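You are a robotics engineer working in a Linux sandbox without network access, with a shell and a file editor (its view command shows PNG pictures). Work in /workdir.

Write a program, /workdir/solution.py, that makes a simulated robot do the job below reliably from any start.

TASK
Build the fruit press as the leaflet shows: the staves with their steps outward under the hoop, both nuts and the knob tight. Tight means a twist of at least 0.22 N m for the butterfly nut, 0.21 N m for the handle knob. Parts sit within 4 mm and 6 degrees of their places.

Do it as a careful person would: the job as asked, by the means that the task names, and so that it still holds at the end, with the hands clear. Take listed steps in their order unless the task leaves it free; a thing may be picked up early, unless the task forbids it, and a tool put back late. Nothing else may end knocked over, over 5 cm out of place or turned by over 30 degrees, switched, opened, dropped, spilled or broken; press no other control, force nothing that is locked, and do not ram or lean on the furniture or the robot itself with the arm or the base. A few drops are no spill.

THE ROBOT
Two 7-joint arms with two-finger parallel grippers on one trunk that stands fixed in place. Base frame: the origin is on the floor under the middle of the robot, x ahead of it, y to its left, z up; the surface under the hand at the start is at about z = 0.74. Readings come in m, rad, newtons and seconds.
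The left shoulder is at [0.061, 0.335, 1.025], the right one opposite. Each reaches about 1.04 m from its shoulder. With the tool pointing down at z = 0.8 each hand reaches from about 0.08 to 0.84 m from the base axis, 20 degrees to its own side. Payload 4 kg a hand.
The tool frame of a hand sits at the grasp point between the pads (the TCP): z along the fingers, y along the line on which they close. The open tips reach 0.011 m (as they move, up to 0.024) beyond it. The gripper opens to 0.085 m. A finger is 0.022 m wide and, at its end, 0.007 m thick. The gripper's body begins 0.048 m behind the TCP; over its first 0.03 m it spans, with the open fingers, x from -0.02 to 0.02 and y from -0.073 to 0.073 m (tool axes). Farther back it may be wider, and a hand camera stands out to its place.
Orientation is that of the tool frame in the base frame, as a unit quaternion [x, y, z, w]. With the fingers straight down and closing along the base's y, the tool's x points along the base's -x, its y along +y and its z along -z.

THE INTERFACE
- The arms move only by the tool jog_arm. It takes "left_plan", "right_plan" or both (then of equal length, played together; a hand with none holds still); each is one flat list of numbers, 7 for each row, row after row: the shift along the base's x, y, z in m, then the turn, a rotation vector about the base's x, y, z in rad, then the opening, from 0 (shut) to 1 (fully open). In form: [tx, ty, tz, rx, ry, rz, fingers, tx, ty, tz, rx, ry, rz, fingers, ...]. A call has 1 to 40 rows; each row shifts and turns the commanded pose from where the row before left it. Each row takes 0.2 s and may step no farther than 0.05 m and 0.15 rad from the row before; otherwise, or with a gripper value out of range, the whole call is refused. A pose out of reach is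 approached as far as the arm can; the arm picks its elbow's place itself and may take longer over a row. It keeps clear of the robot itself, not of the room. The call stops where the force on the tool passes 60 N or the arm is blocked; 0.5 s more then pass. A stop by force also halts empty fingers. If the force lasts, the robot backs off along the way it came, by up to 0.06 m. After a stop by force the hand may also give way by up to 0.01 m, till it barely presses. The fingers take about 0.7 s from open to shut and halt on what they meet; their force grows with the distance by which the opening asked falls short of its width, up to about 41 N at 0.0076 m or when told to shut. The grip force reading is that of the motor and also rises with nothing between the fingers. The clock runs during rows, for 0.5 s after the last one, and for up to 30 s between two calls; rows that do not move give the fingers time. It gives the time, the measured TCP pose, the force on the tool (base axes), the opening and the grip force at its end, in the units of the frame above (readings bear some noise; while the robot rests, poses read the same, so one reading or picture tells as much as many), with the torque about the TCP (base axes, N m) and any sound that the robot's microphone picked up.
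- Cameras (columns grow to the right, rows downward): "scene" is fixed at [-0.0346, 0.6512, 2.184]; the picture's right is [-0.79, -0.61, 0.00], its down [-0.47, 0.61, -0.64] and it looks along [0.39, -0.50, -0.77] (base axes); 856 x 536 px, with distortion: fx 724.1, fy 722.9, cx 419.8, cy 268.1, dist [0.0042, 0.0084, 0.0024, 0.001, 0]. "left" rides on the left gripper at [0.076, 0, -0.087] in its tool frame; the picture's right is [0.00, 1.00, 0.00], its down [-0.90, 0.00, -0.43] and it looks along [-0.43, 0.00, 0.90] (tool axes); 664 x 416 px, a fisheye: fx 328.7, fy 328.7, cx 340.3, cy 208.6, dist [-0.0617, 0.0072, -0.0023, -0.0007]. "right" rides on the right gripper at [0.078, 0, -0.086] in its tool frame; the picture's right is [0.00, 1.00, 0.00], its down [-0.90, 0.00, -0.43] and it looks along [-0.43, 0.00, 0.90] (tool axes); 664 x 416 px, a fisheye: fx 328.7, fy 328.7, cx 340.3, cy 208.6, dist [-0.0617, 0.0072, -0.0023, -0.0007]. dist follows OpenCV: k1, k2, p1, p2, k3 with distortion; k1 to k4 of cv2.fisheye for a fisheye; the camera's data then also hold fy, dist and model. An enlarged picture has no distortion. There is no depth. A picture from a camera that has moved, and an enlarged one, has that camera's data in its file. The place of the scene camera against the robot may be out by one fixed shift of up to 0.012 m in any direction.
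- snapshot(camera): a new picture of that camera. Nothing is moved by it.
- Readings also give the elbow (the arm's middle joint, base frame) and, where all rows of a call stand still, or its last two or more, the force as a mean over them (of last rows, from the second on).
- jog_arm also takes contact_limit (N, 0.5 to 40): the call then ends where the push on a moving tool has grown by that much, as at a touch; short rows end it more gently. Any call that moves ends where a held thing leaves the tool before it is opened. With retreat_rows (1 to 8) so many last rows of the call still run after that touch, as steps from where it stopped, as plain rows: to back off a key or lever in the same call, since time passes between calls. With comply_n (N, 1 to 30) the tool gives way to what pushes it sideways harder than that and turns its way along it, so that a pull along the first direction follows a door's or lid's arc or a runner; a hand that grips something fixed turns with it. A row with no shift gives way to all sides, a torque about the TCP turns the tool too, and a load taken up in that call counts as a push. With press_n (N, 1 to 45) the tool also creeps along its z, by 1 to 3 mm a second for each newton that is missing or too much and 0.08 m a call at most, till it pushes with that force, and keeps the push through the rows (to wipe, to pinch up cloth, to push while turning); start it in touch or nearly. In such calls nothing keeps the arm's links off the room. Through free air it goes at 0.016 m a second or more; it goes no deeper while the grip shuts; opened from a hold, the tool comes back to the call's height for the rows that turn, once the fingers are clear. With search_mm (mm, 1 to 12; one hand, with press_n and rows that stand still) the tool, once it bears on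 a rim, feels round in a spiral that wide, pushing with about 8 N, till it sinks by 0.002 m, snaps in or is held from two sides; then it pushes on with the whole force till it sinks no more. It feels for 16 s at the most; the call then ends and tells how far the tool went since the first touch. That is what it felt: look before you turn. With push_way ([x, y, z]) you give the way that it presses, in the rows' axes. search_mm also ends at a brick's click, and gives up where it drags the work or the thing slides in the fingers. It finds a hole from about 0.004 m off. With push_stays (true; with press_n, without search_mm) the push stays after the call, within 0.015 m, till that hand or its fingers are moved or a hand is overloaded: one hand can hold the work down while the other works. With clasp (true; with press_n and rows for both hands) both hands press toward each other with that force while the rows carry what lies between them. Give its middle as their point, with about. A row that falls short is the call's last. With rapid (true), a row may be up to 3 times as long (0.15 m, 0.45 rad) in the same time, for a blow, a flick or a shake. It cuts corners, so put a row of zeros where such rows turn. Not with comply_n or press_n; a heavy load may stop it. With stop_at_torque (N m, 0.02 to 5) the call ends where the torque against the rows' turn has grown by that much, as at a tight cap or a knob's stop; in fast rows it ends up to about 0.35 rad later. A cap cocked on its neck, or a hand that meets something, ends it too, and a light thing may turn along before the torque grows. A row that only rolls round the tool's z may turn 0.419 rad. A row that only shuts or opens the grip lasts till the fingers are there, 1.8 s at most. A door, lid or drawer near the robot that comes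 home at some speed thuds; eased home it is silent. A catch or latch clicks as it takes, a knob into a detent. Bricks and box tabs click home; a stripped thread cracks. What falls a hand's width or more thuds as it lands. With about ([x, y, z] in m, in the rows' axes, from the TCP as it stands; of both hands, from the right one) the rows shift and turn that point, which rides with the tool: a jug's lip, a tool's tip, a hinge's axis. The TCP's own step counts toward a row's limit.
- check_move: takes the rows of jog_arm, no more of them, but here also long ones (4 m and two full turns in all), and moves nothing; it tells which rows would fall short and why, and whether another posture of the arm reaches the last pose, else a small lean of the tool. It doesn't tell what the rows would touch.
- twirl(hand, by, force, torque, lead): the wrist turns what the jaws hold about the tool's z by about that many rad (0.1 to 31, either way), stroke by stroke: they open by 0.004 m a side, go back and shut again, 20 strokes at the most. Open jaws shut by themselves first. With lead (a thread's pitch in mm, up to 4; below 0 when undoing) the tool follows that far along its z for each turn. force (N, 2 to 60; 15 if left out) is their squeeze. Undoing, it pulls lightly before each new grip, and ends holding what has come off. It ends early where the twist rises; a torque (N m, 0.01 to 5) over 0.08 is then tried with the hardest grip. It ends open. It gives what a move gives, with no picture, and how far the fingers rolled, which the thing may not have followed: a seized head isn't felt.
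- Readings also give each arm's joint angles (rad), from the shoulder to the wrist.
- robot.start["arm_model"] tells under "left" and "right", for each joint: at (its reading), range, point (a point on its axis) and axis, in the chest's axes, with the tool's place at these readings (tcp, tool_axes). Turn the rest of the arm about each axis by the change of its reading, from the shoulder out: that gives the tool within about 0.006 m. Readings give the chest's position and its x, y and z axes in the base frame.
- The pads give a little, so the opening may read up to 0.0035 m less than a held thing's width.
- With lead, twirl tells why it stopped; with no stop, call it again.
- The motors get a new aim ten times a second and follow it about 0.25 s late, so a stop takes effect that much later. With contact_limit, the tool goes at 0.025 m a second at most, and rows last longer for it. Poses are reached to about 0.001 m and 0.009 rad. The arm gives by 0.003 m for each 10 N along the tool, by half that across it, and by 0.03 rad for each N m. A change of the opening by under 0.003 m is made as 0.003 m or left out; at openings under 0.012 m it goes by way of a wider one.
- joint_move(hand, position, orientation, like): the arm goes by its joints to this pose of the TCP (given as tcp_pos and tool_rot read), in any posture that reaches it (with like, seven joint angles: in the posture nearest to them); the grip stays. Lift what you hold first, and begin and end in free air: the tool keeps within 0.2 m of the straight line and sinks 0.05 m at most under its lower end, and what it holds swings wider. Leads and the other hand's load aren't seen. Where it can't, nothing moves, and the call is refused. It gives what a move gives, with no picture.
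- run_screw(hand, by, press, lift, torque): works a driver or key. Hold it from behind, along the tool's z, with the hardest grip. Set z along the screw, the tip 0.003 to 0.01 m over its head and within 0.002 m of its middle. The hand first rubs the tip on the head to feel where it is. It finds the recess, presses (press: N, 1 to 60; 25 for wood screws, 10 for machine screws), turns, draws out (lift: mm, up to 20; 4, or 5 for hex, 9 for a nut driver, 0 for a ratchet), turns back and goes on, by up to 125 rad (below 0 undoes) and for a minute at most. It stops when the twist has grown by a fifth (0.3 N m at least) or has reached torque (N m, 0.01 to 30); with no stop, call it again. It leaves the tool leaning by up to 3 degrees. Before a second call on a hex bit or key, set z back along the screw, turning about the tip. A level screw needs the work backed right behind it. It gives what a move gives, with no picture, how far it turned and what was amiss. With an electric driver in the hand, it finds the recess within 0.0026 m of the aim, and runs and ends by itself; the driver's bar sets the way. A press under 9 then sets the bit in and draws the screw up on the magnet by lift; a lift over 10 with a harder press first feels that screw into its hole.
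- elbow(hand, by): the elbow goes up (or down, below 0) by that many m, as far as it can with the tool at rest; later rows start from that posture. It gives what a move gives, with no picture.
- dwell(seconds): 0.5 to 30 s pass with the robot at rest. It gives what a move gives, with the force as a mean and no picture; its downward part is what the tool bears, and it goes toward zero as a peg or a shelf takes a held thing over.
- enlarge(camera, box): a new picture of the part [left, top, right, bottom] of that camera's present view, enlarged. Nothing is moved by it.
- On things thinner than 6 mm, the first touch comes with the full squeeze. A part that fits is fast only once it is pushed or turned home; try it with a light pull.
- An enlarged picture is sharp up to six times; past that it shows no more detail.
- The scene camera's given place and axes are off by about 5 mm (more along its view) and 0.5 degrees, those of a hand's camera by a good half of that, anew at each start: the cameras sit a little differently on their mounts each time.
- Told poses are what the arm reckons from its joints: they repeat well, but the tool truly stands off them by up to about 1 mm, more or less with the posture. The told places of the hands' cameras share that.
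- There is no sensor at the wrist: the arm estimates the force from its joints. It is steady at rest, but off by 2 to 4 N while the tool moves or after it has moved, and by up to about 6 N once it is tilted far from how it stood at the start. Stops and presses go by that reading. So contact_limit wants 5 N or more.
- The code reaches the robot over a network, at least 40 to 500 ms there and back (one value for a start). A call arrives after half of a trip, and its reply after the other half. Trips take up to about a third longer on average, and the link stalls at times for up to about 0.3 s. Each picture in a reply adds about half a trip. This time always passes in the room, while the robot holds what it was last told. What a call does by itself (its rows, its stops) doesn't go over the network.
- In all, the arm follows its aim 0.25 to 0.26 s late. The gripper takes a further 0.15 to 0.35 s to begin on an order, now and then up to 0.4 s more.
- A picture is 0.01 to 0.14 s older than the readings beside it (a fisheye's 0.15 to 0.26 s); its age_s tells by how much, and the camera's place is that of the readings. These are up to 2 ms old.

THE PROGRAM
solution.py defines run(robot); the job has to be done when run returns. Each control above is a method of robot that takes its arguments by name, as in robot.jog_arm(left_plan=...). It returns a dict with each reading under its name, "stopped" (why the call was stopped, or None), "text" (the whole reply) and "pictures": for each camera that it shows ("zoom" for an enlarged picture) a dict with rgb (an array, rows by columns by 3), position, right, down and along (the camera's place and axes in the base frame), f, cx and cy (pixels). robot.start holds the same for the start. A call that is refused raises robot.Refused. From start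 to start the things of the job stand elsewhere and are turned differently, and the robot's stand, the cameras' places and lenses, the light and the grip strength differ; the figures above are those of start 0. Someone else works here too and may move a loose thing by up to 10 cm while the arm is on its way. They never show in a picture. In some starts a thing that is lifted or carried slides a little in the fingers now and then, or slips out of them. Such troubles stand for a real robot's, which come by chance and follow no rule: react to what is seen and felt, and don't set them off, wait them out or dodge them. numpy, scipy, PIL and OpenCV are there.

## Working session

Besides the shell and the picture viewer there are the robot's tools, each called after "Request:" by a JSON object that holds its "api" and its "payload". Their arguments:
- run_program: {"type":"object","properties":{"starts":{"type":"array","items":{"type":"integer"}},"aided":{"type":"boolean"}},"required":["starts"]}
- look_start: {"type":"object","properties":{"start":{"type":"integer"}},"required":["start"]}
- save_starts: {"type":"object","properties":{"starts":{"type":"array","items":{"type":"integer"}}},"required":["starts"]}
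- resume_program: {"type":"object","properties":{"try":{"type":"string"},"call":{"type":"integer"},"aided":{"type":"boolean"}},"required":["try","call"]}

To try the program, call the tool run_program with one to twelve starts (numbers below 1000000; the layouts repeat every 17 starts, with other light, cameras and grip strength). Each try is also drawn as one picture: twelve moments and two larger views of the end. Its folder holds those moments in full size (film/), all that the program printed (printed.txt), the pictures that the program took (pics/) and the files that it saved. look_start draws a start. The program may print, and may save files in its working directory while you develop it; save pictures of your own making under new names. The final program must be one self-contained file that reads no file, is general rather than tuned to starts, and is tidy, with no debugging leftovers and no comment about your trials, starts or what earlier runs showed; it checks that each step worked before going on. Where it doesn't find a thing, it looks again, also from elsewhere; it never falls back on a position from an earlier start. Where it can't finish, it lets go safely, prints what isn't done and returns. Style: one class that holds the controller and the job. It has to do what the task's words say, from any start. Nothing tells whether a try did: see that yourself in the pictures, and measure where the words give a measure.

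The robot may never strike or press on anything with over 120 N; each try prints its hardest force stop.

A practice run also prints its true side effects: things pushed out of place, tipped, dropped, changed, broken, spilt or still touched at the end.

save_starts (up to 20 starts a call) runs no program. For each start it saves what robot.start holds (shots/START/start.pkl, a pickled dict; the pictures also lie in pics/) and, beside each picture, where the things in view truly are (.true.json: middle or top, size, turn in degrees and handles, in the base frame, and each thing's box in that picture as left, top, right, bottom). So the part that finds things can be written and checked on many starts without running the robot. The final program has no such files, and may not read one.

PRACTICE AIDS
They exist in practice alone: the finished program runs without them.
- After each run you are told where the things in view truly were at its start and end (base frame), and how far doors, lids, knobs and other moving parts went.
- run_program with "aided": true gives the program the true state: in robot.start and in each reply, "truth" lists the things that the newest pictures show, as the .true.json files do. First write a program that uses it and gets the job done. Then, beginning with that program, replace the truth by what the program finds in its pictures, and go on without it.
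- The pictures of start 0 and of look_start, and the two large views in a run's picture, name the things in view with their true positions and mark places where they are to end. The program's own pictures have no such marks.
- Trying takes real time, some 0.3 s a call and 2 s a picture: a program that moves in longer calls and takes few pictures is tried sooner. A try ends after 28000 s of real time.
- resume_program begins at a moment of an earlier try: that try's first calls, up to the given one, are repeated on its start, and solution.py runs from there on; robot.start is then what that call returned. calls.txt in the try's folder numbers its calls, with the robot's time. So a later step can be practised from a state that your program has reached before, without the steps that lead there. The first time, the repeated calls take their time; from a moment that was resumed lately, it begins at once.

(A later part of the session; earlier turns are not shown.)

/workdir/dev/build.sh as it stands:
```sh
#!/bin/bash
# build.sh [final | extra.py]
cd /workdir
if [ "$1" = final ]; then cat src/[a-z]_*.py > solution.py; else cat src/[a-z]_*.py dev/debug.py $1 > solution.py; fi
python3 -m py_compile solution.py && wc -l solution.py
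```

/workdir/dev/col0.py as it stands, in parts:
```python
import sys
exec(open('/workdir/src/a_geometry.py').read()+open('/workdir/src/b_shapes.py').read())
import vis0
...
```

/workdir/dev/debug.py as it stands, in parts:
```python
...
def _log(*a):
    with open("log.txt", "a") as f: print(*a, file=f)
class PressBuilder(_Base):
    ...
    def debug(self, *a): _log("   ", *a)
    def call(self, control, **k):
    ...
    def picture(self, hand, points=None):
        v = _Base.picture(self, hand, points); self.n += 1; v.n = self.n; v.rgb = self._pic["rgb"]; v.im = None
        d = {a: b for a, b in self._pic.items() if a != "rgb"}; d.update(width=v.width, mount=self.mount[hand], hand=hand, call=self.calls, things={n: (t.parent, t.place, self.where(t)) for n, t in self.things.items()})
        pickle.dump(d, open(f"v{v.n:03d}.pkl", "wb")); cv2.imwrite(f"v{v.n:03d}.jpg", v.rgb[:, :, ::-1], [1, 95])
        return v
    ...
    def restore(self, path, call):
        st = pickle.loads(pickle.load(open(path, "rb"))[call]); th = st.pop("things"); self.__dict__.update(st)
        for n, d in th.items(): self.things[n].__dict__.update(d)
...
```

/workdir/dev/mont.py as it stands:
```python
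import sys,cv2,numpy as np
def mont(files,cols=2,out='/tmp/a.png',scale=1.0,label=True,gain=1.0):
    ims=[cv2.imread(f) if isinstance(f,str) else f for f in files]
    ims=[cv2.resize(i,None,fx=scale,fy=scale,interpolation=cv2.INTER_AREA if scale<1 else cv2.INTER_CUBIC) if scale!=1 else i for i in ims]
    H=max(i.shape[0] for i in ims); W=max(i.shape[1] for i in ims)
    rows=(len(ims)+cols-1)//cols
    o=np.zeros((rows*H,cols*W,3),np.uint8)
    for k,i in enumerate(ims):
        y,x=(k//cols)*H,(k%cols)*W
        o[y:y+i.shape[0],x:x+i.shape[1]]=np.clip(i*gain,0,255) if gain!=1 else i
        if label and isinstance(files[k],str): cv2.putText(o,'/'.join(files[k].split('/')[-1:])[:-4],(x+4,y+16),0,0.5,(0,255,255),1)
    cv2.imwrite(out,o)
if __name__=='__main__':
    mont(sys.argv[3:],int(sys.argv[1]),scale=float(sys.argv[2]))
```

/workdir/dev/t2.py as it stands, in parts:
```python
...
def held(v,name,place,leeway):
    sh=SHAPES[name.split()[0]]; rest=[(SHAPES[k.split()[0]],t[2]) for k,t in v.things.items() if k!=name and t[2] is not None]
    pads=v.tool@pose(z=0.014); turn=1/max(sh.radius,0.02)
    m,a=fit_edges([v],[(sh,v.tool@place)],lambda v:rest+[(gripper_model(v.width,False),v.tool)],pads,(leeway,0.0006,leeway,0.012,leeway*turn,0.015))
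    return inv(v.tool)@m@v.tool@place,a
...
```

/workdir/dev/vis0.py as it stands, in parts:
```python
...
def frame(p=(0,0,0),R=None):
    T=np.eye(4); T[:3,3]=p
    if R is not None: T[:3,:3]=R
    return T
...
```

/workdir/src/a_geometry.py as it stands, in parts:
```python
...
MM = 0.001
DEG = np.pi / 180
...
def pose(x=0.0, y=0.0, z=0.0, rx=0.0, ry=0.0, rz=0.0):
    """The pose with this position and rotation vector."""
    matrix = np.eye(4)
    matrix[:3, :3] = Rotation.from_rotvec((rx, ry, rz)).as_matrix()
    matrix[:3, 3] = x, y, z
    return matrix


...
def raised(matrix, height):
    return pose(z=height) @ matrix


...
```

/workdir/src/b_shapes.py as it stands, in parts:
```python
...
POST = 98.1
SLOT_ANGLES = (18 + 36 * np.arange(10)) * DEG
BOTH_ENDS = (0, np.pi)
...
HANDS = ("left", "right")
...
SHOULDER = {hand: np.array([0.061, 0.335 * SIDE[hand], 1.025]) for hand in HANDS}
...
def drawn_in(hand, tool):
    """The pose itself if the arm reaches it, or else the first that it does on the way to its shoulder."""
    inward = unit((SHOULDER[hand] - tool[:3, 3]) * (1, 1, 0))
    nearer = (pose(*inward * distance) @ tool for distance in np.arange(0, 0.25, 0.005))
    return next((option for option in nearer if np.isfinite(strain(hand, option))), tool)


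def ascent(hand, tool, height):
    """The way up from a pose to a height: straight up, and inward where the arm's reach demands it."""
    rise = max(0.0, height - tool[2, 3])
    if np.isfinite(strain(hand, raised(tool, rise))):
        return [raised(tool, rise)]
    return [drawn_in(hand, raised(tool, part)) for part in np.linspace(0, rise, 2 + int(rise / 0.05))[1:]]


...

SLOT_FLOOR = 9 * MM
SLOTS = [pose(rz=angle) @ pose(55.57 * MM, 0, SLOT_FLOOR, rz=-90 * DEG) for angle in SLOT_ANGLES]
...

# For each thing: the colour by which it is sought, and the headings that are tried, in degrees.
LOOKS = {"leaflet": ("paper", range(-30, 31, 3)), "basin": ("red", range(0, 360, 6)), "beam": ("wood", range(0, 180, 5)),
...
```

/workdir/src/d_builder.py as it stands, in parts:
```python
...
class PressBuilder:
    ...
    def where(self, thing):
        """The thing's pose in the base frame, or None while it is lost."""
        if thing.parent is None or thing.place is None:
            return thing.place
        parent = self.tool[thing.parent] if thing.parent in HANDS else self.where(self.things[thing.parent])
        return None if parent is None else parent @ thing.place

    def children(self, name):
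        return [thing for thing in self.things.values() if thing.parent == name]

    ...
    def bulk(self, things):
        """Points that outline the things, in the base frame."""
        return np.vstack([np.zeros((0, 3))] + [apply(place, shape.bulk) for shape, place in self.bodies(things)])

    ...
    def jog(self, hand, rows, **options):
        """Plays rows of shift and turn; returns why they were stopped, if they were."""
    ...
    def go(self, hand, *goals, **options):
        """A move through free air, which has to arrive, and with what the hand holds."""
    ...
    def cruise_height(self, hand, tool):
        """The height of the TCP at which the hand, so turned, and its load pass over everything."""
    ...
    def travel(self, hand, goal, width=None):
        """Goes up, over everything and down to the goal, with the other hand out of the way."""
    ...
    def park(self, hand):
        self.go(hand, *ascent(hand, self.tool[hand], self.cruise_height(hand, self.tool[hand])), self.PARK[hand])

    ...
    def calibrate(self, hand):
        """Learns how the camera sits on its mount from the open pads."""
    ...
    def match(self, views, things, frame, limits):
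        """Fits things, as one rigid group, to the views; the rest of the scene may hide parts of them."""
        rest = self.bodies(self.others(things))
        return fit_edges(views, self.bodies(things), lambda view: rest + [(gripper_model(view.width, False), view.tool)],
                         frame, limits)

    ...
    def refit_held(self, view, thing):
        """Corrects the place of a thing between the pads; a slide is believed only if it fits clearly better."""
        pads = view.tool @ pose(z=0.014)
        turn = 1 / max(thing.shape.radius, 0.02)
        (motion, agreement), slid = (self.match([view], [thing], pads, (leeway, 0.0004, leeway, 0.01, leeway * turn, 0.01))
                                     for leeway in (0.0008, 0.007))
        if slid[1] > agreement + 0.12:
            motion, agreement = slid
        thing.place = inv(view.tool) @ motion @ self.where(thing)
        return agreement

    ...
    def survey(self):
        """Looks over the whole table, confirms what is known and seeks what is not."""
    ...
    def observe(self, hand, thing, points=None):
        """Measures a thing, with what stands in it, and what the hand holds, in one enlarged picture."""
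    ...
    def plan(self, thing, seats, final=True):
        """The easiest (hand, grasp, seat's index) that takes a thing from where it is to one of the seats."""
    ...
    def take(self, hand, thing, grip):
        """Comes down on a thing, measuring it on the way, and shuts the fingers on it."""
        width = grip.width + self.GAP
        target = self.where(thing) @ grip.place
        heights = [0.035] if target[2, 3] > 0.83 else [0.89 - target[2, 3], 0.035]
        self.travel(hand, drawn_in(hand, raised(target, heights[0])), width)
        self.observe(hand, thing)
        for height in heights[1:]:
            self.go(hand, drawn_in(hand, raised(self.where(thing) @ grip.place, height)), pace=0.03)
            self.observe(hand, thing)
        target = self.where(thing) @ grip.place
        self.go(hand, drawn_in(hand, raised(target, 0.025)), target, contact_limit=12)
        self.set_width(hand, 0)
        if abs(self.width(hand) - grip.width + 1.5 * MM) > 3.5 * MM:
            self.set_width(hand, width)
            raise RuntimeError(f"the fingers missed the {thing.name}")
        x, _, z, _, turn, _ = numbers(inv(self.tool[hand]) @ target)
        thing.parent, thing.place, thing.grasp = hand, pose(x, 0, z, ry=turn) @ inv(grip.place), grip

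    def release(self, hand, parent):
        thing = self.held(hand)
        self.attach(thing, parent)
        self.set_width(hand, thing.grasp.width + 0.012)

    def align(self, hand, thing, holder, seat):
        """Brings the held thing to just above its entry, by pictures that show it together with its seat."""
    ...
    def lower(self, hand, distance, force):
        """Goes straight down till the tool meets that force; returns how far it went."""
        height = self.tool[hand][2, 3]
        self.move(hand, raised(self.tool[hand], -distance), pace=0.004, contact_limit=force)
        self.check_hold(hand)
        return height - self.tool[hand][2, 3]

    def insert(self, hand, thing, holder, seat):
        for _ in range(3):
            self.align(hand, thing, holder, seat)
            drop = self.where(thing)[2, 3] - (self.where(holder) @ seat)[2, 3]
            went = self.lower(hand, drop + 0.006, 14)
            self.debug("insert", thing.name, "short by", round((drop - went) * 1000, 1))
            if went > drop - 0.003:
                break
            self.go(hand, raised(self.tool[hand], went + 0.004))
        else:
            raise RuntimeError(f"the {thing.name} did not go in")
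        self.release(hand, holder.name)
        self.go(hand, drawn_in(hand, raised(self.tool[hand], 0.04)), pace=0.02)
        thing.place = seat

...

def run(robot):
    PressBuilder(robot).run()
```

```bash
cd /workdir && python3 - <<'E'
p='src/b_shapes.py'; s=open(p).read()
old=s[s.index('SLOT_FLOOR = 9 * MM'):s.index('# For each thing: the colour')]
new='''SLOTS = [pose(rz=angle) @ pose(55.57 * MM, 0, 9 * MM, rz=-90 * DEG) for angle in SLOT_ANGLES]
RACK_SLOTS = [pose(36 * MM * k, 0, 5 * MM) for k in range(-2, 3)]
ANY_WAY = np.arange(0, 360, 15) * DEG

# The leaflet's steps: what is done, with which kind of part, and every way it may sit, in the basin's frame.
STEPS = (("the five staves away from the spout", "stave", SLOTS[:5]),
         ("the five staves on the spout's side", "stave", SLOTS[5:]),
         ("the hoop", "hoop", [pose(z=88 * MM, rz=end) for end in BOTH_ENDS]),
         ("the beam", "beam", [pose(z=100 * MM, rz=end) for end in BOTH_ENDS]),
         ("the butterfly nuts", "nut", [pose(x * MM, 0, 160 * MM, rz=yaw) for x in (POST, -POST) for yaw in ANY_WAY]),
         ("the handle", "handle", [pose(z=185 * MM, rz=end) for end in BOTH_ENDS]),
         ("the knob", "knob", [pose(z=197 * MM, rz=yaw) for yaw in ANY_WAY[::2]]))

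# For each part: the height above its seat at which it begins to engage.
ENTRY = {"stave": 18.8 * MM, "hoop": 23 * MM, "beam": 38.3 * MM, "nut": 18.3 * MM, "handle": 27 * MM, "knob": 15 * MM}

'''
s=s.replace(old,new); open(p,'w').write(s)

p='src/d_builder.py'; s=open(p).read()
s=s.replace('''        (motion, agreement), slid = (self.match([view], [thing], pads, (leeway, 0.0004, leeway, 0.01, leeway * turn, 0.01))
                                     for leeway in (0.0008, 0.007))
''','''        motion, agreement = self.match([view], [thing], pads, (0.001, 0.0006, 0.001, 0.012, 0.001 * turn, 0.015))
        slid = self.match([view], [thing], pads, (0.004, 0.0006, 0.007, 0.012, 0.004 * turn, 0.015))
''')
s=s.replace('''        heights = [0.035] if target[2, 3] > 0.83 else [0.89 - target[2, 3], 0.035]
        self.travel(hand, drawn_in(hand, raised(target, heights[0])), width)
        self.observe(hand, thing)
        for height in heights[1:]:
            self.go(hand, drawn_in(hand, raised(self.where(thing) @ grip.place, height)), pace=0.03)
            self.observe(hand, thing)
''','''        self.travel(hand, ascent(hand, target, self.cruise_height(hand, target))[-1], width)
        self.observe(hand, thing)
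        for height in [0.035] if target[2, 3] > 0.83 else [0.1, 0.035]:
            self.go(hand, drawn_in(hand, raised(self.where(thing) @ grip.place, height)), pace=0.03)
            self.observe(hand, thing)
''')
old=s[s.index('    def insert('):s.index('def run(robot)')]
new='''    def gap(self, thing, holder, seat):
        """How far a thing stands above its seat."""
        return self.where(thing)[2, 3] - (self.where(holder) @ seat)[2, 3]

    def insert(self, hand, thing, holder, seat):
        for _ in range(3):
            self.align(hand, thing, holder, seat)
            self.lower(hand, self.gap(thing, holder, seat) + 0.006, 14)
            self.debug("gap", thing.name, round(self.gap(thing, holder, seat) * 1000, 1))
            if self.gap(thing, holder, seat) > 0.006:
                self.jog(hand, [np.zeros(6)] * 3, press_n=14, search_mm=5, push_way=[0, 0, -1])
                self.debug("gap", thing.name, round(self.gap(thing, holder, seat) * 1000, 1))
            if self.gap(thing, holder, seat) < 0.006:
                break
            self.go(hand, raised(self.tool[hand], ENTRY[thing.kind] + 0.008 - self.gap(thing, holder, seat)))
        else:
            raise RuntimeError(f"the {thing.name} did not go in")
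        self.release(hand, holder.name)
        self.go(hand, drawn_in(hand, raised(self.tool[hand], 0.04)), pace=0.02)
        thing.place = seat
        view = self.observe(hand, thing)
        turn = 0.008 / thing.shape.radius
        self.match([view], [thing], self.where(thing), (0.001, 0.001, 0.01, turn / 3, turn / 3, 0.02))

    def open_seats(self, kind, seats):
        taken = [thing.place[:3, 3] for thing in self.children("basin") if thing.kind == kind]
        return [seat for seat in seats if all(norm(seat[:3, 3] - place) > 0.02 for place in taken)]

    def build(self, steps=STEPS):
        basin = self.things["basin"]
        for title, kind, seats in steps:
            while free := self.open_seats(kind, seats):
                parts = [thing for thing in self.things.values() if thing.kind == kind and thing.parent != "basin"]
                thing = min(parts, key=lambda thing: norm(self.where(thing)[:3, 3] - SHOULDER["left"]))
                hand, grip, index = self.plan(thing, [self.where(basin) @ seat for seat in free])
                self.take(hand, thing, grip)
                self.insert(hand, thing, basin, free[index])

    def run(self):
        for hand in HANDS:
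            self.park(hand)
        for hand in HANDS:
            self.calibrate(hand)
        self.survey()
        self.build(STEPS[:4])


'''
s=s.replace(old,new); open(p,'w').write(s)
E
dev/build.sh; cd dev; cat t1.py
```

```text
1082 solution.py
exec(open('off.py').read())
FULL=[(SHAPES['rack'],np.eye(4))]+[(SHAPES['stave'],pose(k*.036,0,.005)) for k in range(-2,3)]
out=[]
for s in map(int,sys.argv[1:]):
    d=f'../runs/008_start{s}/'; t0=time.time(); M={}
    for h in 'lr': M[h],sc=calib(d+h); print(h,np.round(numbers(inv(NOMINAL_MOUNT)@M[h])*1000,1),round(sc,2),end=' ')
    vs=[add_maps(view_of(d+h+k,M[h])) for h in 'lr' for k in '012']
    warm=colour_maps(vs,'warm',[])[0]; prof=warm[:,np.abs(MAP_Y)<.5].mean(1); st=prof[:-6]-prof[6:]; edge=MAP_X[3+np.argmax(st[:140])]
    print('\nstart',s,'edge',round(edge,3),round(st[:140].max(),2),'t',round(time.time()-t0,1))
    known=[]; tr=truth(s)
    for kind,col,yaws in [('leaflet','paper',np.arange(-24,25,3)),('basin','red',np.arange(0,360,6)),('beam','wood',np.arange(0,180,5)),('rack','wood',np.arange(0,180,5)),('rack','wood',np.arange(0,180,5)),('hoop','red',np.arange(0,180,6)),('handle','red',np.arange(0,180,6)),('nut','brass',np.arange(0,180,10)),('nut','brass',np.arange(0,180,10)),('knob','black',[0])]:
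        t0=time.time(); B=FULL if kind=='rack' else [(SHAPES[kind],np.eye(4))]
        S=stencil([(model([box(0,14,-210,210,0,6,'paper')]),np.eye(4))] if kind=='leaflet' else B)
        ms=best_matches(colour_maps(vs,col,known),S,np.array(yaws)*DEG,(MAP_X>edge+(.2 if kind=='leaflet' else .01))[:,None]&(MAP_Y<9),3); t1=time.time()
        res=[]
        for sc,T in ms:
            r=SHAPES[kind].radius
            m,es=fit_edges(vs,[(a,T@b) for a,b in B],lambda v:known+[(gripper_model(v.width,False),v.tool)],T,(.01,.06,.002,.004,.004,.04) if kind=='leaflet' else (min(.014,r/3),min(.014,r/3),.002,.004,.004,min(.3,.012/r)))
            res.append((sc,es,m@T))
        sc,es,T=max(res,key=lambda r:r[0]+r[1]); known+=[(a,T@b) for a,b in B]; n=numbers(T)
        c=apply(T,SHAPES[kind].middle); q=min(tr,key=lambda t:np.hypot(*(np.array(t['centre'][:2])-c[:2])))
        if kind in('rack','leaflet') or sc+es<1.2 or (kind!='knob' and norm(c[:2]-q['centre'][:2])>.003): print(f'  {kind:8s}',' '.join(f'{a:.2f}/{b:.2f}' for a,b,_ in res),np.round(n[:3],3),'err',np.round((c[:2]-q['centre'][:2])*1e3,1),round(((n[5]/DEG-q['yaw']+90)%180-90) if kind!='basin' else wrap(n[5]-q['yaw']*DEG)/DEG,1),'t',round(t1-t0,1),round(time.time()-t1,1))
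    out+=[draw(vs[k],[(known,[(gripper_model(FULL_WIDTH,False),vs[k].tool)])]) for k in(1,2)]
mont(out[:8],4,scale=.7)
```

Request:
{"api": "run_program", "payload": {"starts": [9]}}

```text
start 9: the program ran to its end; ended at 158 s after 80 calls; force stops 0; side effects: none; picture: runs/013_start9/film.png
truly, at the start (base frame, m): press basin middle [0.489, -0.012, 0.829], turned -98.0 degrees; stave middle [0.529, 0.337, 0.796], turned 91.0 degrees; stave middle [0.529, 0.301, 0.796], turned 91.0 degrees; stave middle [0.53, 0.265, 0.796], turned 91.0 degrees; stave middle [0.531, 0.229, 0.796], turned 91.0 degrees; stave middle [0.532, 0.193, 0.796], turned 91.0 degrees; stave middle [0.701, 0.324, 0.796], turned 78.0 degrees; stave middle [0.694, 0.289, 0.796], turned 78.0 degrees; stave middle [0.686, 0.254, 0.796], turned 78.0 degrees; stave middle [0.679, 0.219, 0.796], turned 78.0 degrees; stave middle [0.671, 0.184, 0.796], turned 78.0 degrees; hoop middle [0.413, 0.252, 0.748], turned 169.0 degrees; press beam middle [0.728, -0.322, 0.796], turned -149.0 degrees; press handle middle [0.665, -0.022, 0.746], turned -119.0 degrees; butterfly nut middle [0.481, -0.255, 0.75], turned -37.0 degrees; butterfly nut middle [0.447, -0.197, 0.75], turned -146.0 degrees
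truly, at the end (base frame, m): press basin middle [0.489, -0.012, 0.829], turned -98.0 degrees; stave middle [0.529, 0.035, 0.8], turned -26.0 degrees; stave middle [0.553, 0.011, 0.8], turned -62.0 degrees; stave middle [0.514, -0.069, 0.8], turned -170.0 degrees; stave middle [0.571, 0.257, 0.759], turned 124.0 degrees; stave middle [0.532, 0.193, 0.796], turned 91.0 degrees; stave middle [0.701, 0.324, 0.796], turned 78.0 degrees; stave middle [0.694, 0.289, 0.796], turned 78.0 degrees; stave middle [0.686, 0.254, 0.796], turned 78.0 degrees; stave middle [0.679, 0.219, 0.796], turned 78.0 degrees; stave middle [0.671, 0.184, 0.796], turned 78.0 degrees; hoop middle [0.413, 0.252, 0.748], turned 169.0 degrees; press beam middle [0.728, -0.322, 0.796], turned -149.0 degrees; press handle middle [0.665, -0.022, 0.746], turned -119.0 degrees; butterfly nut middle [0.481, -0.255, 0.75], turned -37.0 degrees; butterfly nut middle [0.447, -0.197, 0.75], turned -146.0 degrees
raise RuntimeError(f"the {thing.name} left the fingers")
RuntimeError: the stave 7 left the fingers
```

```bash
cd /workdir && f=$(ls -d runs/*_start9 | tail -1); echo $f; grep -E "gap|Error|real|SURVEY|TEXT" $f/log.txt | cut -c1-200; grep -B1 -E "^#.* n[0-9]+ " $f/log.txt | grep -c . ; grep -A3 "w 0.01[78]" $f/log.txt | grep "fit stave" | cut -c1-90; tail -32 $f/log.txt | cut -c1-170
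```

```text
runs/013_start9
SURVEY edge 0.278 {'leaflet': [0.753, 0.007, 0.046], 'basin': [0.503, -0.015, -1.706], 'beam': [0.729, -0.324, 0.545], 'rack 1': [0.688, 0.252, 1.292], 'rack 2': [0.529, 0.265, 1.593], 'hoop': [0.411,
    gap stave 10 -0.3
    gap stave 9 0.5
    gap stave 8 1.3
    raise RuntimeError(f"the {thing.name} left the fingers")
RuntimeError: the stave 7 left the fingers
real 204 {'jog_arm': 154.3, 'enlarge': 31.0, 'snapshot': 7.1}
87
    v17 fit stave 10+0 ag 0.70 n 158 d [-0.  -0.1  0.4 -1.5 -6.7 -1.6]
    v22 fit stave 9+0 ag 0.78 n 159 d [-0.  -0.1  1.  -1.  -5.3 -0.7]
    v27 fit stave 8+0 ag 0.82 n 158 d [-0.  -0.   0.8 -1.2 -1.5  1. ]
#79 t156 jog_a l n1  [0.5331, 0.2297, 0.8506] F [0.6, 0.1, 0.3] w 0.0062 q7 0.815 el 1.33 
#80 t158 jog_a l n29  [0.5333, 0.2294, 0.9975] F [-0.8, -1.4, -0.2] w 0.0 q7 0.941 el 1.37 STOP in row 5 (left hand): the held thing left the tool; the commanded pose is 
Traceback (most recent call last):
  File "solution.py", line 1079, in run
    try: MAIN(b)
         ~~~~^^^
  File "solution.py", line 1082, in MAIN
    def MAIN(b): b.run()
                 ~~~~~^^
  File "solution.py", line 1023, in run
    self.build(STEPS[:4])
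    ~~~~~~~~~~^^^^^^^^^^^
  File "solution.py", line 1015, in build
    self.insert(hand, thing, basin, free[index])
    ~~~~~~~~~~~^^^^^^^^^^^^^^^^^^^^^^^^^^^^^^^^^
  File "solution.py", line 985, in insert
    self.align(hand, thing, holder, seat)
    ~~~~~~~~~~^^^^^^^^^^^^^^^^^^^^^^^^^^^
  File "solution.py", line 956, in align
    self.travel(hand, ascent(hand, above(0.03), cruise)[-1])
    ~~~~~~~~~~~^^^^^^^^^^^^^^^^^^^^^^^^^^^^^^^^^^^^^^^^^^^^^
  File "solution.py", line 763, in travel
    self.go(hand, *ascent(hand, here, height), *ascent(hand, goal, height)[::-1], goal)
    ~~~~~~~^^^^^^^^^^^^^^^^^^^^^^^^^^^^^^^^^^^^^^^^^^^^^^^^^^^^^^^^^^^^^^^^^^^^^^^^^^^^
  File "solution.py", line 726, in go
    self.check_hold(hand)
    ~~~~~~~~~~~~~~~^^^^^^
  File "solution.py", line 741, in check_hold
    raise RuntimeError(f"the {thing.name} left the fingers")
RuntimeError: the stave 7 left the fingers

real 204 {'jog_arm': 154.3, 'enlarge': 31.0, 'snapshot': 7.1}
```

```bash
cd /workdir; ls runs/013_start9/film | head -20; grep -E "fit stave" runs/013_start9/log.txt | cut -c1-90 | tail -22
```

```text
00_0s.png
01_17s.png
02_31s.png
03_43s.png
04_59s.png
05_77s.png
06_88s.png
07_101s.png
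08_118s.png
09_133s.png
10_150s.png
11_158s.png
    v15 fit stave 10+0 ag 0.45 n 154 d [-0.  -0.1  0.  -0.4 -0.6  0.3]
    v15 fit stave 10+0 ag 0.69 n 154 d [-0.3 -0.1  1.4 -0.4  3.3  0.3]
    v16 fit stave 10+0 ag 0.81 n 154 d [ 0.  -0.   0.  -1.6  1.3  0.4]
    v16 fit stave 10+0 ag 0.78 n 154 d [-0.1 -0.   0.2 -1.6  4.7  0.4]
    v17 fit stave 10+0 ag 0.70 n 158 d [-0.  -0.1  0.4 -1.5 -6.7 -1.6]
    v20 fit stave 9+0 ag 0.64 n 154 d [ 0.1 -0.   0.1 -0.1  1.   0.1]
    v20 fit stave 9+0 ag 0.78 n 154 d [-0.4  0.   1.2  0.2  6.5 -0.4]
    v21 fit stave 9+0 ag 0.69 n 154 d [-0.   0.1 -0.  -0.9  1.2  0.3]
    v21 fit stave 9+0 ag 0.67 n 154 d [ 0.1  0.1 -0.5 -1.1  2.4  0.5]
    v22 fit stave 9+0 ag 0.78 n 159 d [-0.  -0.1  1.  -1.  -5.3 -0.7]
    v25 fit stave 8+0 ag 0.44 n 153 d [-0.1  0.1 -0.   0.3 -3.1  0.3]
    v25 fit stave 8+0 ag 0.61 n 153 d [-1.3  0.1 -0.   1.1  1.1  0.4]
    v26 fit stave 8+0 ag 0.62 n 152 d [-0.   0.  -0.   1.4  1.4 -0.1]
    v26 fit stave 8+0 ag 0.66 n 152 d [-0.5  0.   0.8  1.4  5.6  0.1]
    v27 fit stave 8+0 ag 0.82 n 158 d [-0.  -0.   0.8 -1.2 -1.5  1. ]
```

View /workdir/runs/013_start9/film.png

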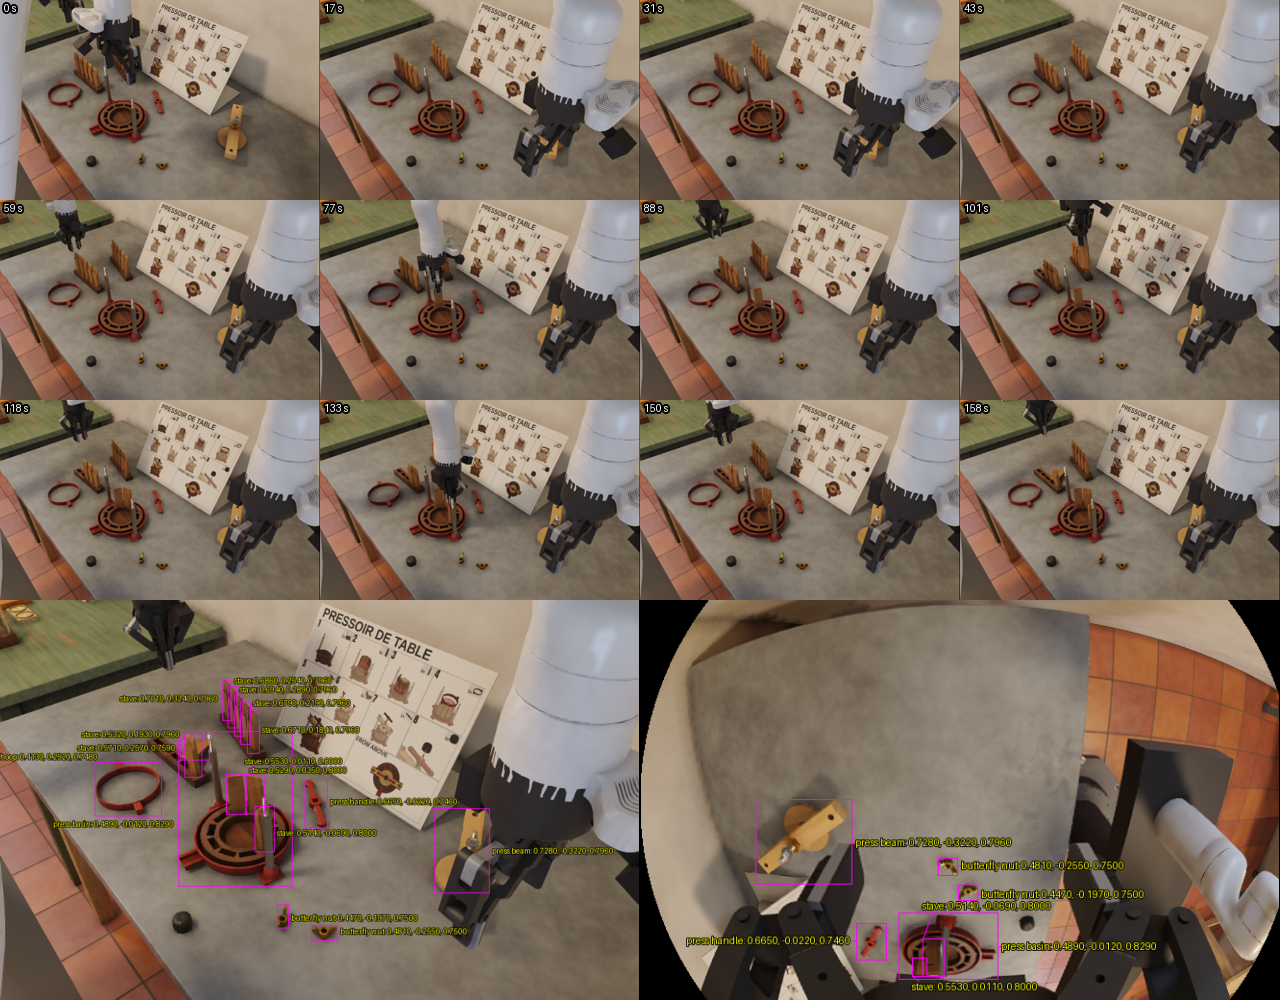

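Request:
{"api": "run_program", "payload": {"starts": [16]}}

```text
start 16: the program ran to its end; ended at 513 s after 238 calls; force stops 0; side effects: none; picture: runs/014_start16/film.png
truly, at the start (base frame, m): press basin middle [0.455, -0.052, 0.829], turned 83.0 degrees; stave middle [0.584, 0.294, 0.796], turned 89.0 degrees; stave middle [0.584, 0.258, 0.796], turned 89.0 degrees; stave middle [0.583, 0.222, 0.796], turned 89.0 degrees; stave middle [0.583, 0.186, 0.796], turned 89.0 degrees; stave middle [0.582, 0.15, 0.796], turned 89.0 degrees; stave middle [0.669, 0.253, 0.796], turned 87.0 degrees; stave middle [0.667, 0.217, 0.796], turned 87.0 degrees; stave middle [0.665, 0.181, 0.796], turned 87.0 degrees; stave middle [0.663, 0.145, 0.796], turned 87.0 degrees; stave middle [0.661, 0.109, 0.796], turned 87.0 degrees; hoop middle [0.437, 0.2, 0.748], turned 114.0 degrees; press beam middle [0.729, -0.364, 0.796], turned -160.0 degrees; press handle middle [0.518, -0.326, 0.746], turned -94.0 degrees; butterfly nut middle [0.702, -0.045, 0.75], turned 137.0 degrees; butterfly nut middle [0.46, -0.246, 0.75], turned 104.0 degrees
truly, at the end (base frame, m): press basin middle [0.455, -0.052, 0.829], turned 83.0 degrees; stave middle [0.391, -0.077, 0.8], turned 119.0 degrees; stave middle [0.416, -0.101, 0.8], turned 155.0 degrees; stave middle [0.385, -0.043, 0.8], turned 83.0 degrees; stave middle [0.429, 0.004, 0.8], turned 10.0 degrees; stave middle [0.399, -0.012, 0.8], turned 47.0 degrees; stave middle [0.463, 0.0, 0.8], turned -25.0 degrees; stave middle [0.488, -0.024, 0.8], turned -61.0 degrees; stave middle [0.45, -0.105, 0.8], turned -169.0 degrees; stave middle [0.495, -0.057, 0.8], turned -97.0 degrees;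 stave middle [0.48, -0.088, 0.8], turned -133.0 degrees; hoop middle [0.44, -0.05, 0.837], turned 82.0 degrees; press beam middle [0.44, -0.051, 0.896], turned -97.0 degrees; press handle middle [0.518, -0.326, 0.746], turned -94.0 degrees; butterfly nut middle [0.702, -0.045, 0.75], turned 137.0 degrees; butterfly nut middle [0.46, -0.246, 0.75], turned 104.0 degrees
```

```bash
cd /workdir && f=$(ls -d runs/*_start16 | tail -1); echo $f; grep -E "gap|Error|real|TEXT" $f/log.txt | cut -c1-200;  tail -42 $f/log.txt | cut -c1-150
```

```text
runs/014_start16
    gap stave 10 0.9
    gap stave 9 1.5
    gap stave 8 1.2
    gap stave 7 1.3
    gap stave 6 0.9
    gap stave 5 1.8
    gap stave 4 1.9
    gap stave 3 1.4
    gap stave 2 1.5
    gap stave 1 0.4
    gap hoop 0.5
    gap beam 0.8
real 684 {'jog_arm': 559.6, 'enlarge': 99.0, 'snapshot': 8.4}
    v67 fit basin+10 ag 0.74 n 1953 d [-0.1 -0.7  0.1  0.7 -0.2  0.7]
    v67 fit hoop+0 ag 0.50 n 432 d [ 0.2  0.   0.  -0.  -0.2 -0. ]
    v67 fit hoop+0 ag 0.51 n 430 d [ 0.4  0.  -0.4  0.  -5.8 -0. ]
    align [ 0.2 -0.1  5.2 -1.1 -0.1  2.5]
#215 t466 jog_a r n2  [0.3649, -0.0403, 0.8812] F [1.0, -2.6, -1.3] w 0.014 q7 -1.173 el 1.39 
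    left [ 0.1  0.2 -0.2  5.9  0.8 -4.4]
    left [ 0.1  0.2 -0.2  5.9  0.8 -4.4]
#216 t469 jog_a r n11 {'contact_limit': 14} [0.3655, -0.0401, 0.8554] F [0.9, 0.2, -1.8] w 0.014 q7 -1.22 el 1.38 STOP in row 11 (right hand): limit w
    gap hoop 0.5
#217 t471 jog_a r n1  [0.3655, -0.0401, 0.8554] F [-0.6, -1.7, 1.5] w 0.0236 q7 -1.22 el 1.38 
#218 t473 jog_a r n5  [0.3657, -0.0403, 0.8948] F [-1.3, -0.5, -0.9] w 0.0236 q7 -1.175 el 1.4 
    v68 fit basin+11 ag 0.59 n 2133 d [-0.1  0.3  0.3  0.5  0.6 -0.2]
    v68 fit hoop+0 ag 0.70 n 336 d [ 0.2 -0.3 -0.1 -2.7 -2.6 -0.9]
#220 t476 jog_a r n5  [0.3654, -0.0403, 0.9596] F [-0.4, -0.2, -3.1] w 0.0236 q7 -1.112 el 1.41 
#221 t480 jog_a r n16  [0.7449, -0.3556, 0.959] F [-1.9, 1.0, 0.4] w 0.0496 q7 0.311 el 1.21 
    v69 fit beam+0 ag 0.92 n 787 d [-2.3  0.4  1.3 -0.3  0.5 -0.2]
#223 t483 jog_a r n5  [0.7538, -0.3563, 0.9084] F [-0.3, 1.3, 0.8] w 0.0496 q7 0.291 el 1.2 
    v70 fit beam+0 ag 0.88 n 788 d [-0.1  0.2  1.2 -0.2  0.6  0.2]
#225 t486 jog_a r n6  [0.7528, -0.3571, 0.8427] F [0.2, 1.7, 3.1] w 0.0496 q7 0.244 el 1.19 
    v71 fit beam+0 ag 0.89 n 684 d [ 0.4 -0.2  1.  -0.1  0.3 -0.2]
#227 t489 jog_a r n3 {'contact_limit': 12} [0.7528, -0.3557, 0.8071] F [1.3, 1.5, 1.2] w 0.0496 q7 0.237 el 1.17 
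#228 t491 jog_a r n1  [0.7531, -0.3556, 0.8075] F [1.8, 1.8, 0.6] w 0.032 q7 0.236 el 1.17 
#229 t498 jog_a r n30  [0.4433, -0.0249, 1.0013] F [-0.6, 0.4, -3.6] w 0.032 q7 0.408 el 1.37 
    v72 fit basin+11 ag 0.79 n 819 d [ 0.2 -0.3  0.   0.1  0.1 -4.1]
    v72 fit beam+0 ag 0.84 n 470 d [ 0.2 -0.1 -0.1  2.7 -0.1  2.8]
    v72 fit beam+0 ag 0.85 n 470 d [ 0.2 -0.1 -0.2  2.7 -1.1  2.9]
#231 t501 jog_a r n6  [0.4438, -0.0249, 0.9526] F [-1.3, -0.4, -3.9] w 0.032 q7 0.37 el 1.36 
    v73 fit basin+11 ag 0.76 n 903 d [-0.2  0.1  0.2  0.2  0.   1.3]
    v73 fit beam+0 ag 0.85 n 470 d [ 0.1 -0.  -0.1  0.3  0.1  0.3]
    v73 fit beam+0 ag 0.86 n 470 d [ 0.1 -0.  -0.1  0.3  0.3  0.3]
    align [ 0.1  0.5  5.   5.2 -0.3 -7.5]
#233 t504 jog_a r n2  [0.4438, -0.0247, 0.9486] F [1.6, -0.5, -1.1] w 0.032 q7 0.367 el 1.36 
    left [ 0.2 -0.7  0.7 -5.8 -0.1  1.8]
#234 t505 jog_a r n2  [0.4431, -0.0251, 0.9485] F [0.6, -0.8, -5.2] w 0.032 q7 0.367 el 1.36 
    left [-0.3 -0.1  0.6 -5.8 -0.1  1.8]
#235 t509 jog_a r n15 {'contact_limit': 14} [0.4432, -0.0253, 0.9074] F [-2.7, -0.2, -3.2] w 0.032 q7 0.318 el 1.35 STOP in row 15 (right hand): limit
    gap beam 0.8
#236 t510 jog_a r n1  [0.4433, -0.0251, 0.9075] F [-2.1, -0.3, -1.1] w 0.0436 q7 0.318 el 1.35 
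#237 t512 jog_a r n5  [0.4432, -0.0252, 0.9472] F [-0.4, -0.3, -0.1] w 0.0436 q7 0.354 el 1.36 
    v74 fit basin+12 ag 0.75 n 2038 d [-0.1 -0.3  0.7  0.2 -0.7  2. ]
    v74 fit beam+0 ag 0.84 n 677 d [-0.1 -0.   0.8 -0.1  1.4 -0. ]
real 684 {'jog_arm': 559.6, 'enlarge': 99.0, 'snapshot': 8.4}
```

```bash
cd /workdir
cat > dev/x.py <<'E'
def MAIN(b):
    b.restore("/workdir/runs/014_start16/states.pkl", 238)
    basin = b.things["basin"]
    b.things["beam"].place = min(STEPS[3][2], key=lambda s: norm(s - b.things["beam"].place))
    free = b.open_seats("nut", STEPS[4][2])
    thing = min((b.things["nut 1"], b.things["nut 2"]), key=lambda t: t.place[0, 3])
    hand, grip, index = b.plan(thing, [b.where(basin) @ seat for seat in free])
    seat = free[index]
    b.take(hand, thing, grip)
    b.align(hand, thing, basin, seat)
    b.lower(hand, 0.012, 7)
    _log("gap", b.gap(thing, basin, seat))
    b.picture(hand, b.bulk([thing]))
    for k in range(2):
        b.jog(hand, [np.array([0, 0, 0, 0, 0, -0.2])] * 5, press_n=5)
        _log("gap", b.gap(thing, basin, seat), b.last[hand + "_moment"], b.last["text"][-300:])
    b.picture(hand, b.bulk([thing]))
E
dev/build.sh dev/x.py
```

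```text
1099 solution.py
```

Request:
{"api": "resume_program", "payload": {"try": "014_start16", "call": 238}}

```text
start 16: the program ran to its end; ended at 553 s after 23 calls; force stops 0; side effects: press nut is still touched; picture: runs/015_start16/film.png
truly, at the start (base frame, m): press basin middle [0.455, -0.052, 0.829], turned 83.0 degrees; stave middle [0.584, 0.294, 0.796], turned 89.0 degrees; stave middle [0.584, 0.258, 0.796], turned 89.0 degrees; stave middle [0.583, 0.222, 0.796], turned 89.0 degrees; stave middle [0.583, 0.186, 0.796], turned 89.0 degrees; stave middle [0.582, 0.15, 0.796], turned 89.0 degrees; stave middle [0.669, 0.253, 0.796], turned 87.0 degrees; stave middle [0.667, 0.217, 0.796], turned 87.0 degrees; stave middle [0.665, 0.181, 0.796], turned 87.0 degrees; stave middle [0.663, 0.145, 0.796], turned 87.0 degrees; stave middle [0.661, 0.109, 0.796], turned 87.0 degrees; hoop middle [0.437, 0.2, 0.748], turned 114.0 degrees; press beam middle [0.729, -0.364, 0.796], turned -160.0 degrees; press handle middle [0.518, -0.326, 0.746], turned -94.0 degrees; butterfly nut middle [0.702, -0.045, 0.75], turned 137.0 degrees; butterfly nut middle [0.46, -0.246, 0.75], turned 104.0 degrees
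truly, at the end (base frame, m): press basin middle [0.455, -0.052, 0.829], turned 83.0 degrees; stave middle [0.391, -0.077, 0.8], turned 119.0 degrees; stave middle [0.416, -0.101, 0.8], turned 155.0 degrees; stave middle [0.385, -0.043, 0.8], turned 83.0 degrees; stave middle [0.429, 0.004, 0.8], turned 10.0 degrees; stave middle [0.399, -0.012, 0.8], turned 47.0 degrees; stave middle [0.463, 0.0, 0.8], turned -25.0 degrees; stave middle [0.488, -0.024, 0.8], turned -61.0 degrees; stave middle [0.45, -0.105, 0.8], turned -169.0 degrees; stave middle [0.495, -0.057, 0.8], turned -97.0 degrees; stave middle [0.48, -0.088, 0.8], turned -133.0 degrees; hoop middle [0.44, -0.05, 0.837], turned 82.0 degrees; press beam middle [0.44, -0.051, 0.896], turned -97.0 degrees; press handle middle [0.518, -0.326, 0.746], turned -94.0 degrees; butterfly nut middle [0.702, -0.045, 0.75], turned 137.0 degrees; butterfly nut middle [0.427, -0.147, 0.92], turned -1.0 degrees
```

```bash
cd /workdir && f=$(ls -d runs/*_start16 | tail -1); echo $f; cut -c1-260 $f/log.txt; python3 dev/mont.py 3 0.66 $f/o003.jpg $f/o004.jpg $f/o005.jpg $(ls $f/v0*.jpg | tail -2) runs/014_start16/o067.jpg
```

```text
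runs/015_start16
#1 t516 jog_a r n2  [0.4429, -0.0252, 0.9921] F [-0.1, -0.8, -0.1] w 0.0436 q7 0.393 el 1.37 
#2 t520 jog_a r n15  [0.4622, -0.2463, 0.9904] F [1.3, 1.0, -0.6] w 0.0556 q7 -0.173 el 1.42 
    v1 fit nut 2+0 ag 0.84 n 320 d [-0.5  1.6 -0.   0.1 -0.  14.6]
#4 t524 jog_a r n7  [0.4604, -0.2466, 0.8724] F [-0.7, 0.4, 1.4] w 0.0556 q7 -0.295 el 1.39 
    v2 fit nut 2+0 ag 0.88 n 348 d [-0.2 -0.2 -0.1  0.1  0.  -7.1]
#6 t526 jog_a r n6  [0.4609, -0.2477, 0.806] F [0.5, -0.9, 3.1] w 0.0556 q7 -0.354 el 1.36 
    v3 fit nut 2+0 ag 0.93 n 350 d [ 0.   0.1  0.1  0.1  0.  -4.4]
#8 t530 jog_a r n3 {'contact_limit': 12} [0.4599, -0.247, 0.7717] F [1.1, 0.1, 1.7] w 0.0556 q7 -0.408 el 1.35 
#9 t532 jog_a r n1  [0.4601, -0.247, 0.7721] F [1.1, 0.0, 1.7] w 0.038 q7 -0.408 el 1.35 
#10 t536 jog_a r n15  [0.4269, -0.1483, 0.9992] F [1.0, -0.4, -1.3] w 0.038 q7 -0.281 el 1.42 
    v4 fit basin+12 ag 0.67 n 365 d [-0.3  0.2 -0.1 -0.2 -0.2  2.4]
    v4 fit nut 2+0 ag 0.92 n 347 d [ 0.1  0.   0.2  0.3 -0.7 -0.7]
    v4 fit nut 2+0 ag 0.92 n 347 d [-0.3  0.   0.8  0.4 -2.9 -0.6]
#12 t539 jog_a r n6  [0.4272, -0.1476, 0.9584] F [0.3, -0.7, 0.3] w 0.038 q7 -0.335 el 1.41 
    v5 fit basin+12 ag 0.72 n 317 d [ 0.3 -0.   0.3 -0.8 -0.1  1.2]
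    v5 fit nut 2+0 ag 0.94 n 347 d [-0.  -0.   0.1  0.7 -1.9 -0.7]
    v5 fit nut 2+0 ag 0.95 n 347 d [-0.4 -0.   0.7  0.8 -2.3 -0.7]
    align [ 0.2 -0.1  4.3 -1.1  0.3 -4.6]
#14 t541 jog_a r n2  [0.4271, -0.1476, 0.9535] F [-0.3, 1.0, 0.5] w 0.038 q7 -0.332 el 1.41 
    left [ 0.3 -0.4 -0.3  1.2  0.7  5.6]
#15 t542 jog_a r n2  [0.4276, -0.1486, 0.9538] F [-0.3, -0.7, 0.4] w 0.038 q7 -0.33 el 1.41 
    left [-0.8 -0.5 -0.  -0.8  1.1  5.6]
#16 t544 jog_a r n2  [0.4264, -0.1479, 0.9538] F [0.3, 0.3, 1.4] w 0.038 q7 -0.332 el 1.41 
#17 t546 jog_a r n6 {'contact_limit': 7} [0.4267, -0.1479, 0.9415] F [0.6, -1.2, -0.4] w 0.038 q7 -0.342 el 1.41 
gap 0.00899344091285681
#19 t549 jog_a r n5 {'press_n': 5} [0.4269, -0.1471, 0.9411] F [2.5, 0.5, 2.2] w 0.038 q7 -1.208 el 1.42 
gap 0.008592155006463043 [0.22, 0.12, 0.16] r_force: 19.6
right_joint angles: [0.183, 0.382, -0.37, 1.775, 0.154, 1.014, -1.208]
right_elbow: [0.2131, -0.3079, 1.4162]
right joints allow a turn about the tool's z of: [2.094, -5.236]
chest position: [0.0002, 0.0002, 1.0248]
chest axes: [[1.0, 0.0, 0.0], [0.0, 1.0, -0.0001], [0.0, 0.0001, 1.0]]
#20 t552 jog_a r n5 {'press_n': 5} [0.4277, -0.1468, 0.9407] F [0.5, 1.8, 2.8] w 0.038 q7 -2.1 el 1.42 
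gap 0.008191412495211492 [0.18, -0.35, 0.12] er_force: 19.5
right_joint angles: [0.361, 0.358, -0.124, 1.787, 0.044, 0.997, -2.1]
right_elbow: [0.1991, -0.2832, 1.4192]
right joints allow a turn about the tool's z of: [1.047, -6.283]
chest position: [0.0002, 0.0002, 1.0248]
chest axes: [[1.0, 0.0, 0.0], [0.0, 1.0, -0.0001], [0.0, 0.0001, 1.0]]
real 61 {'jog_arm': 49.4, 'enlarge': 11.5}
```

View /tmp/a.png

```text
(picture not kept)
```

```bash
cd /workdir && tail -4 runs/015_start16/calls.txt; wc -l runs/015_start16/calls.txt
cat > dev/x.py <<'E'
def MAIN(b):
    b.restore("/workdir/runs/015_start16/states.pkl", 21)
    hand = "right"; thing = b.held(hand); P = b.bulk([thing])
    for k in range(3):
        r = b.call("twirl", hand=hand, by=6.3, force=15, torque=0.28, lead=2.0)
        _log({a: v for a, v in r.items() if not a.startswith(("left", "right", "chest", "text", "pictures"))}, r["right_moment"], [t for t in r.get("truth", []) if "nut" in t["name"]])
        b.picture(hand, P)
        _log([t for t in b.last.get("truth", []) if "nut" in t["name"]])
E
dev/build.sh dev/x.py
```

```text
258 546.5 s enlarge
259 549.2 s jog_arm
260 551.6 s jog_arm
261 552.1 s enlarge
261 runs/015_start16/calls.txt
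1090 solution.py
```

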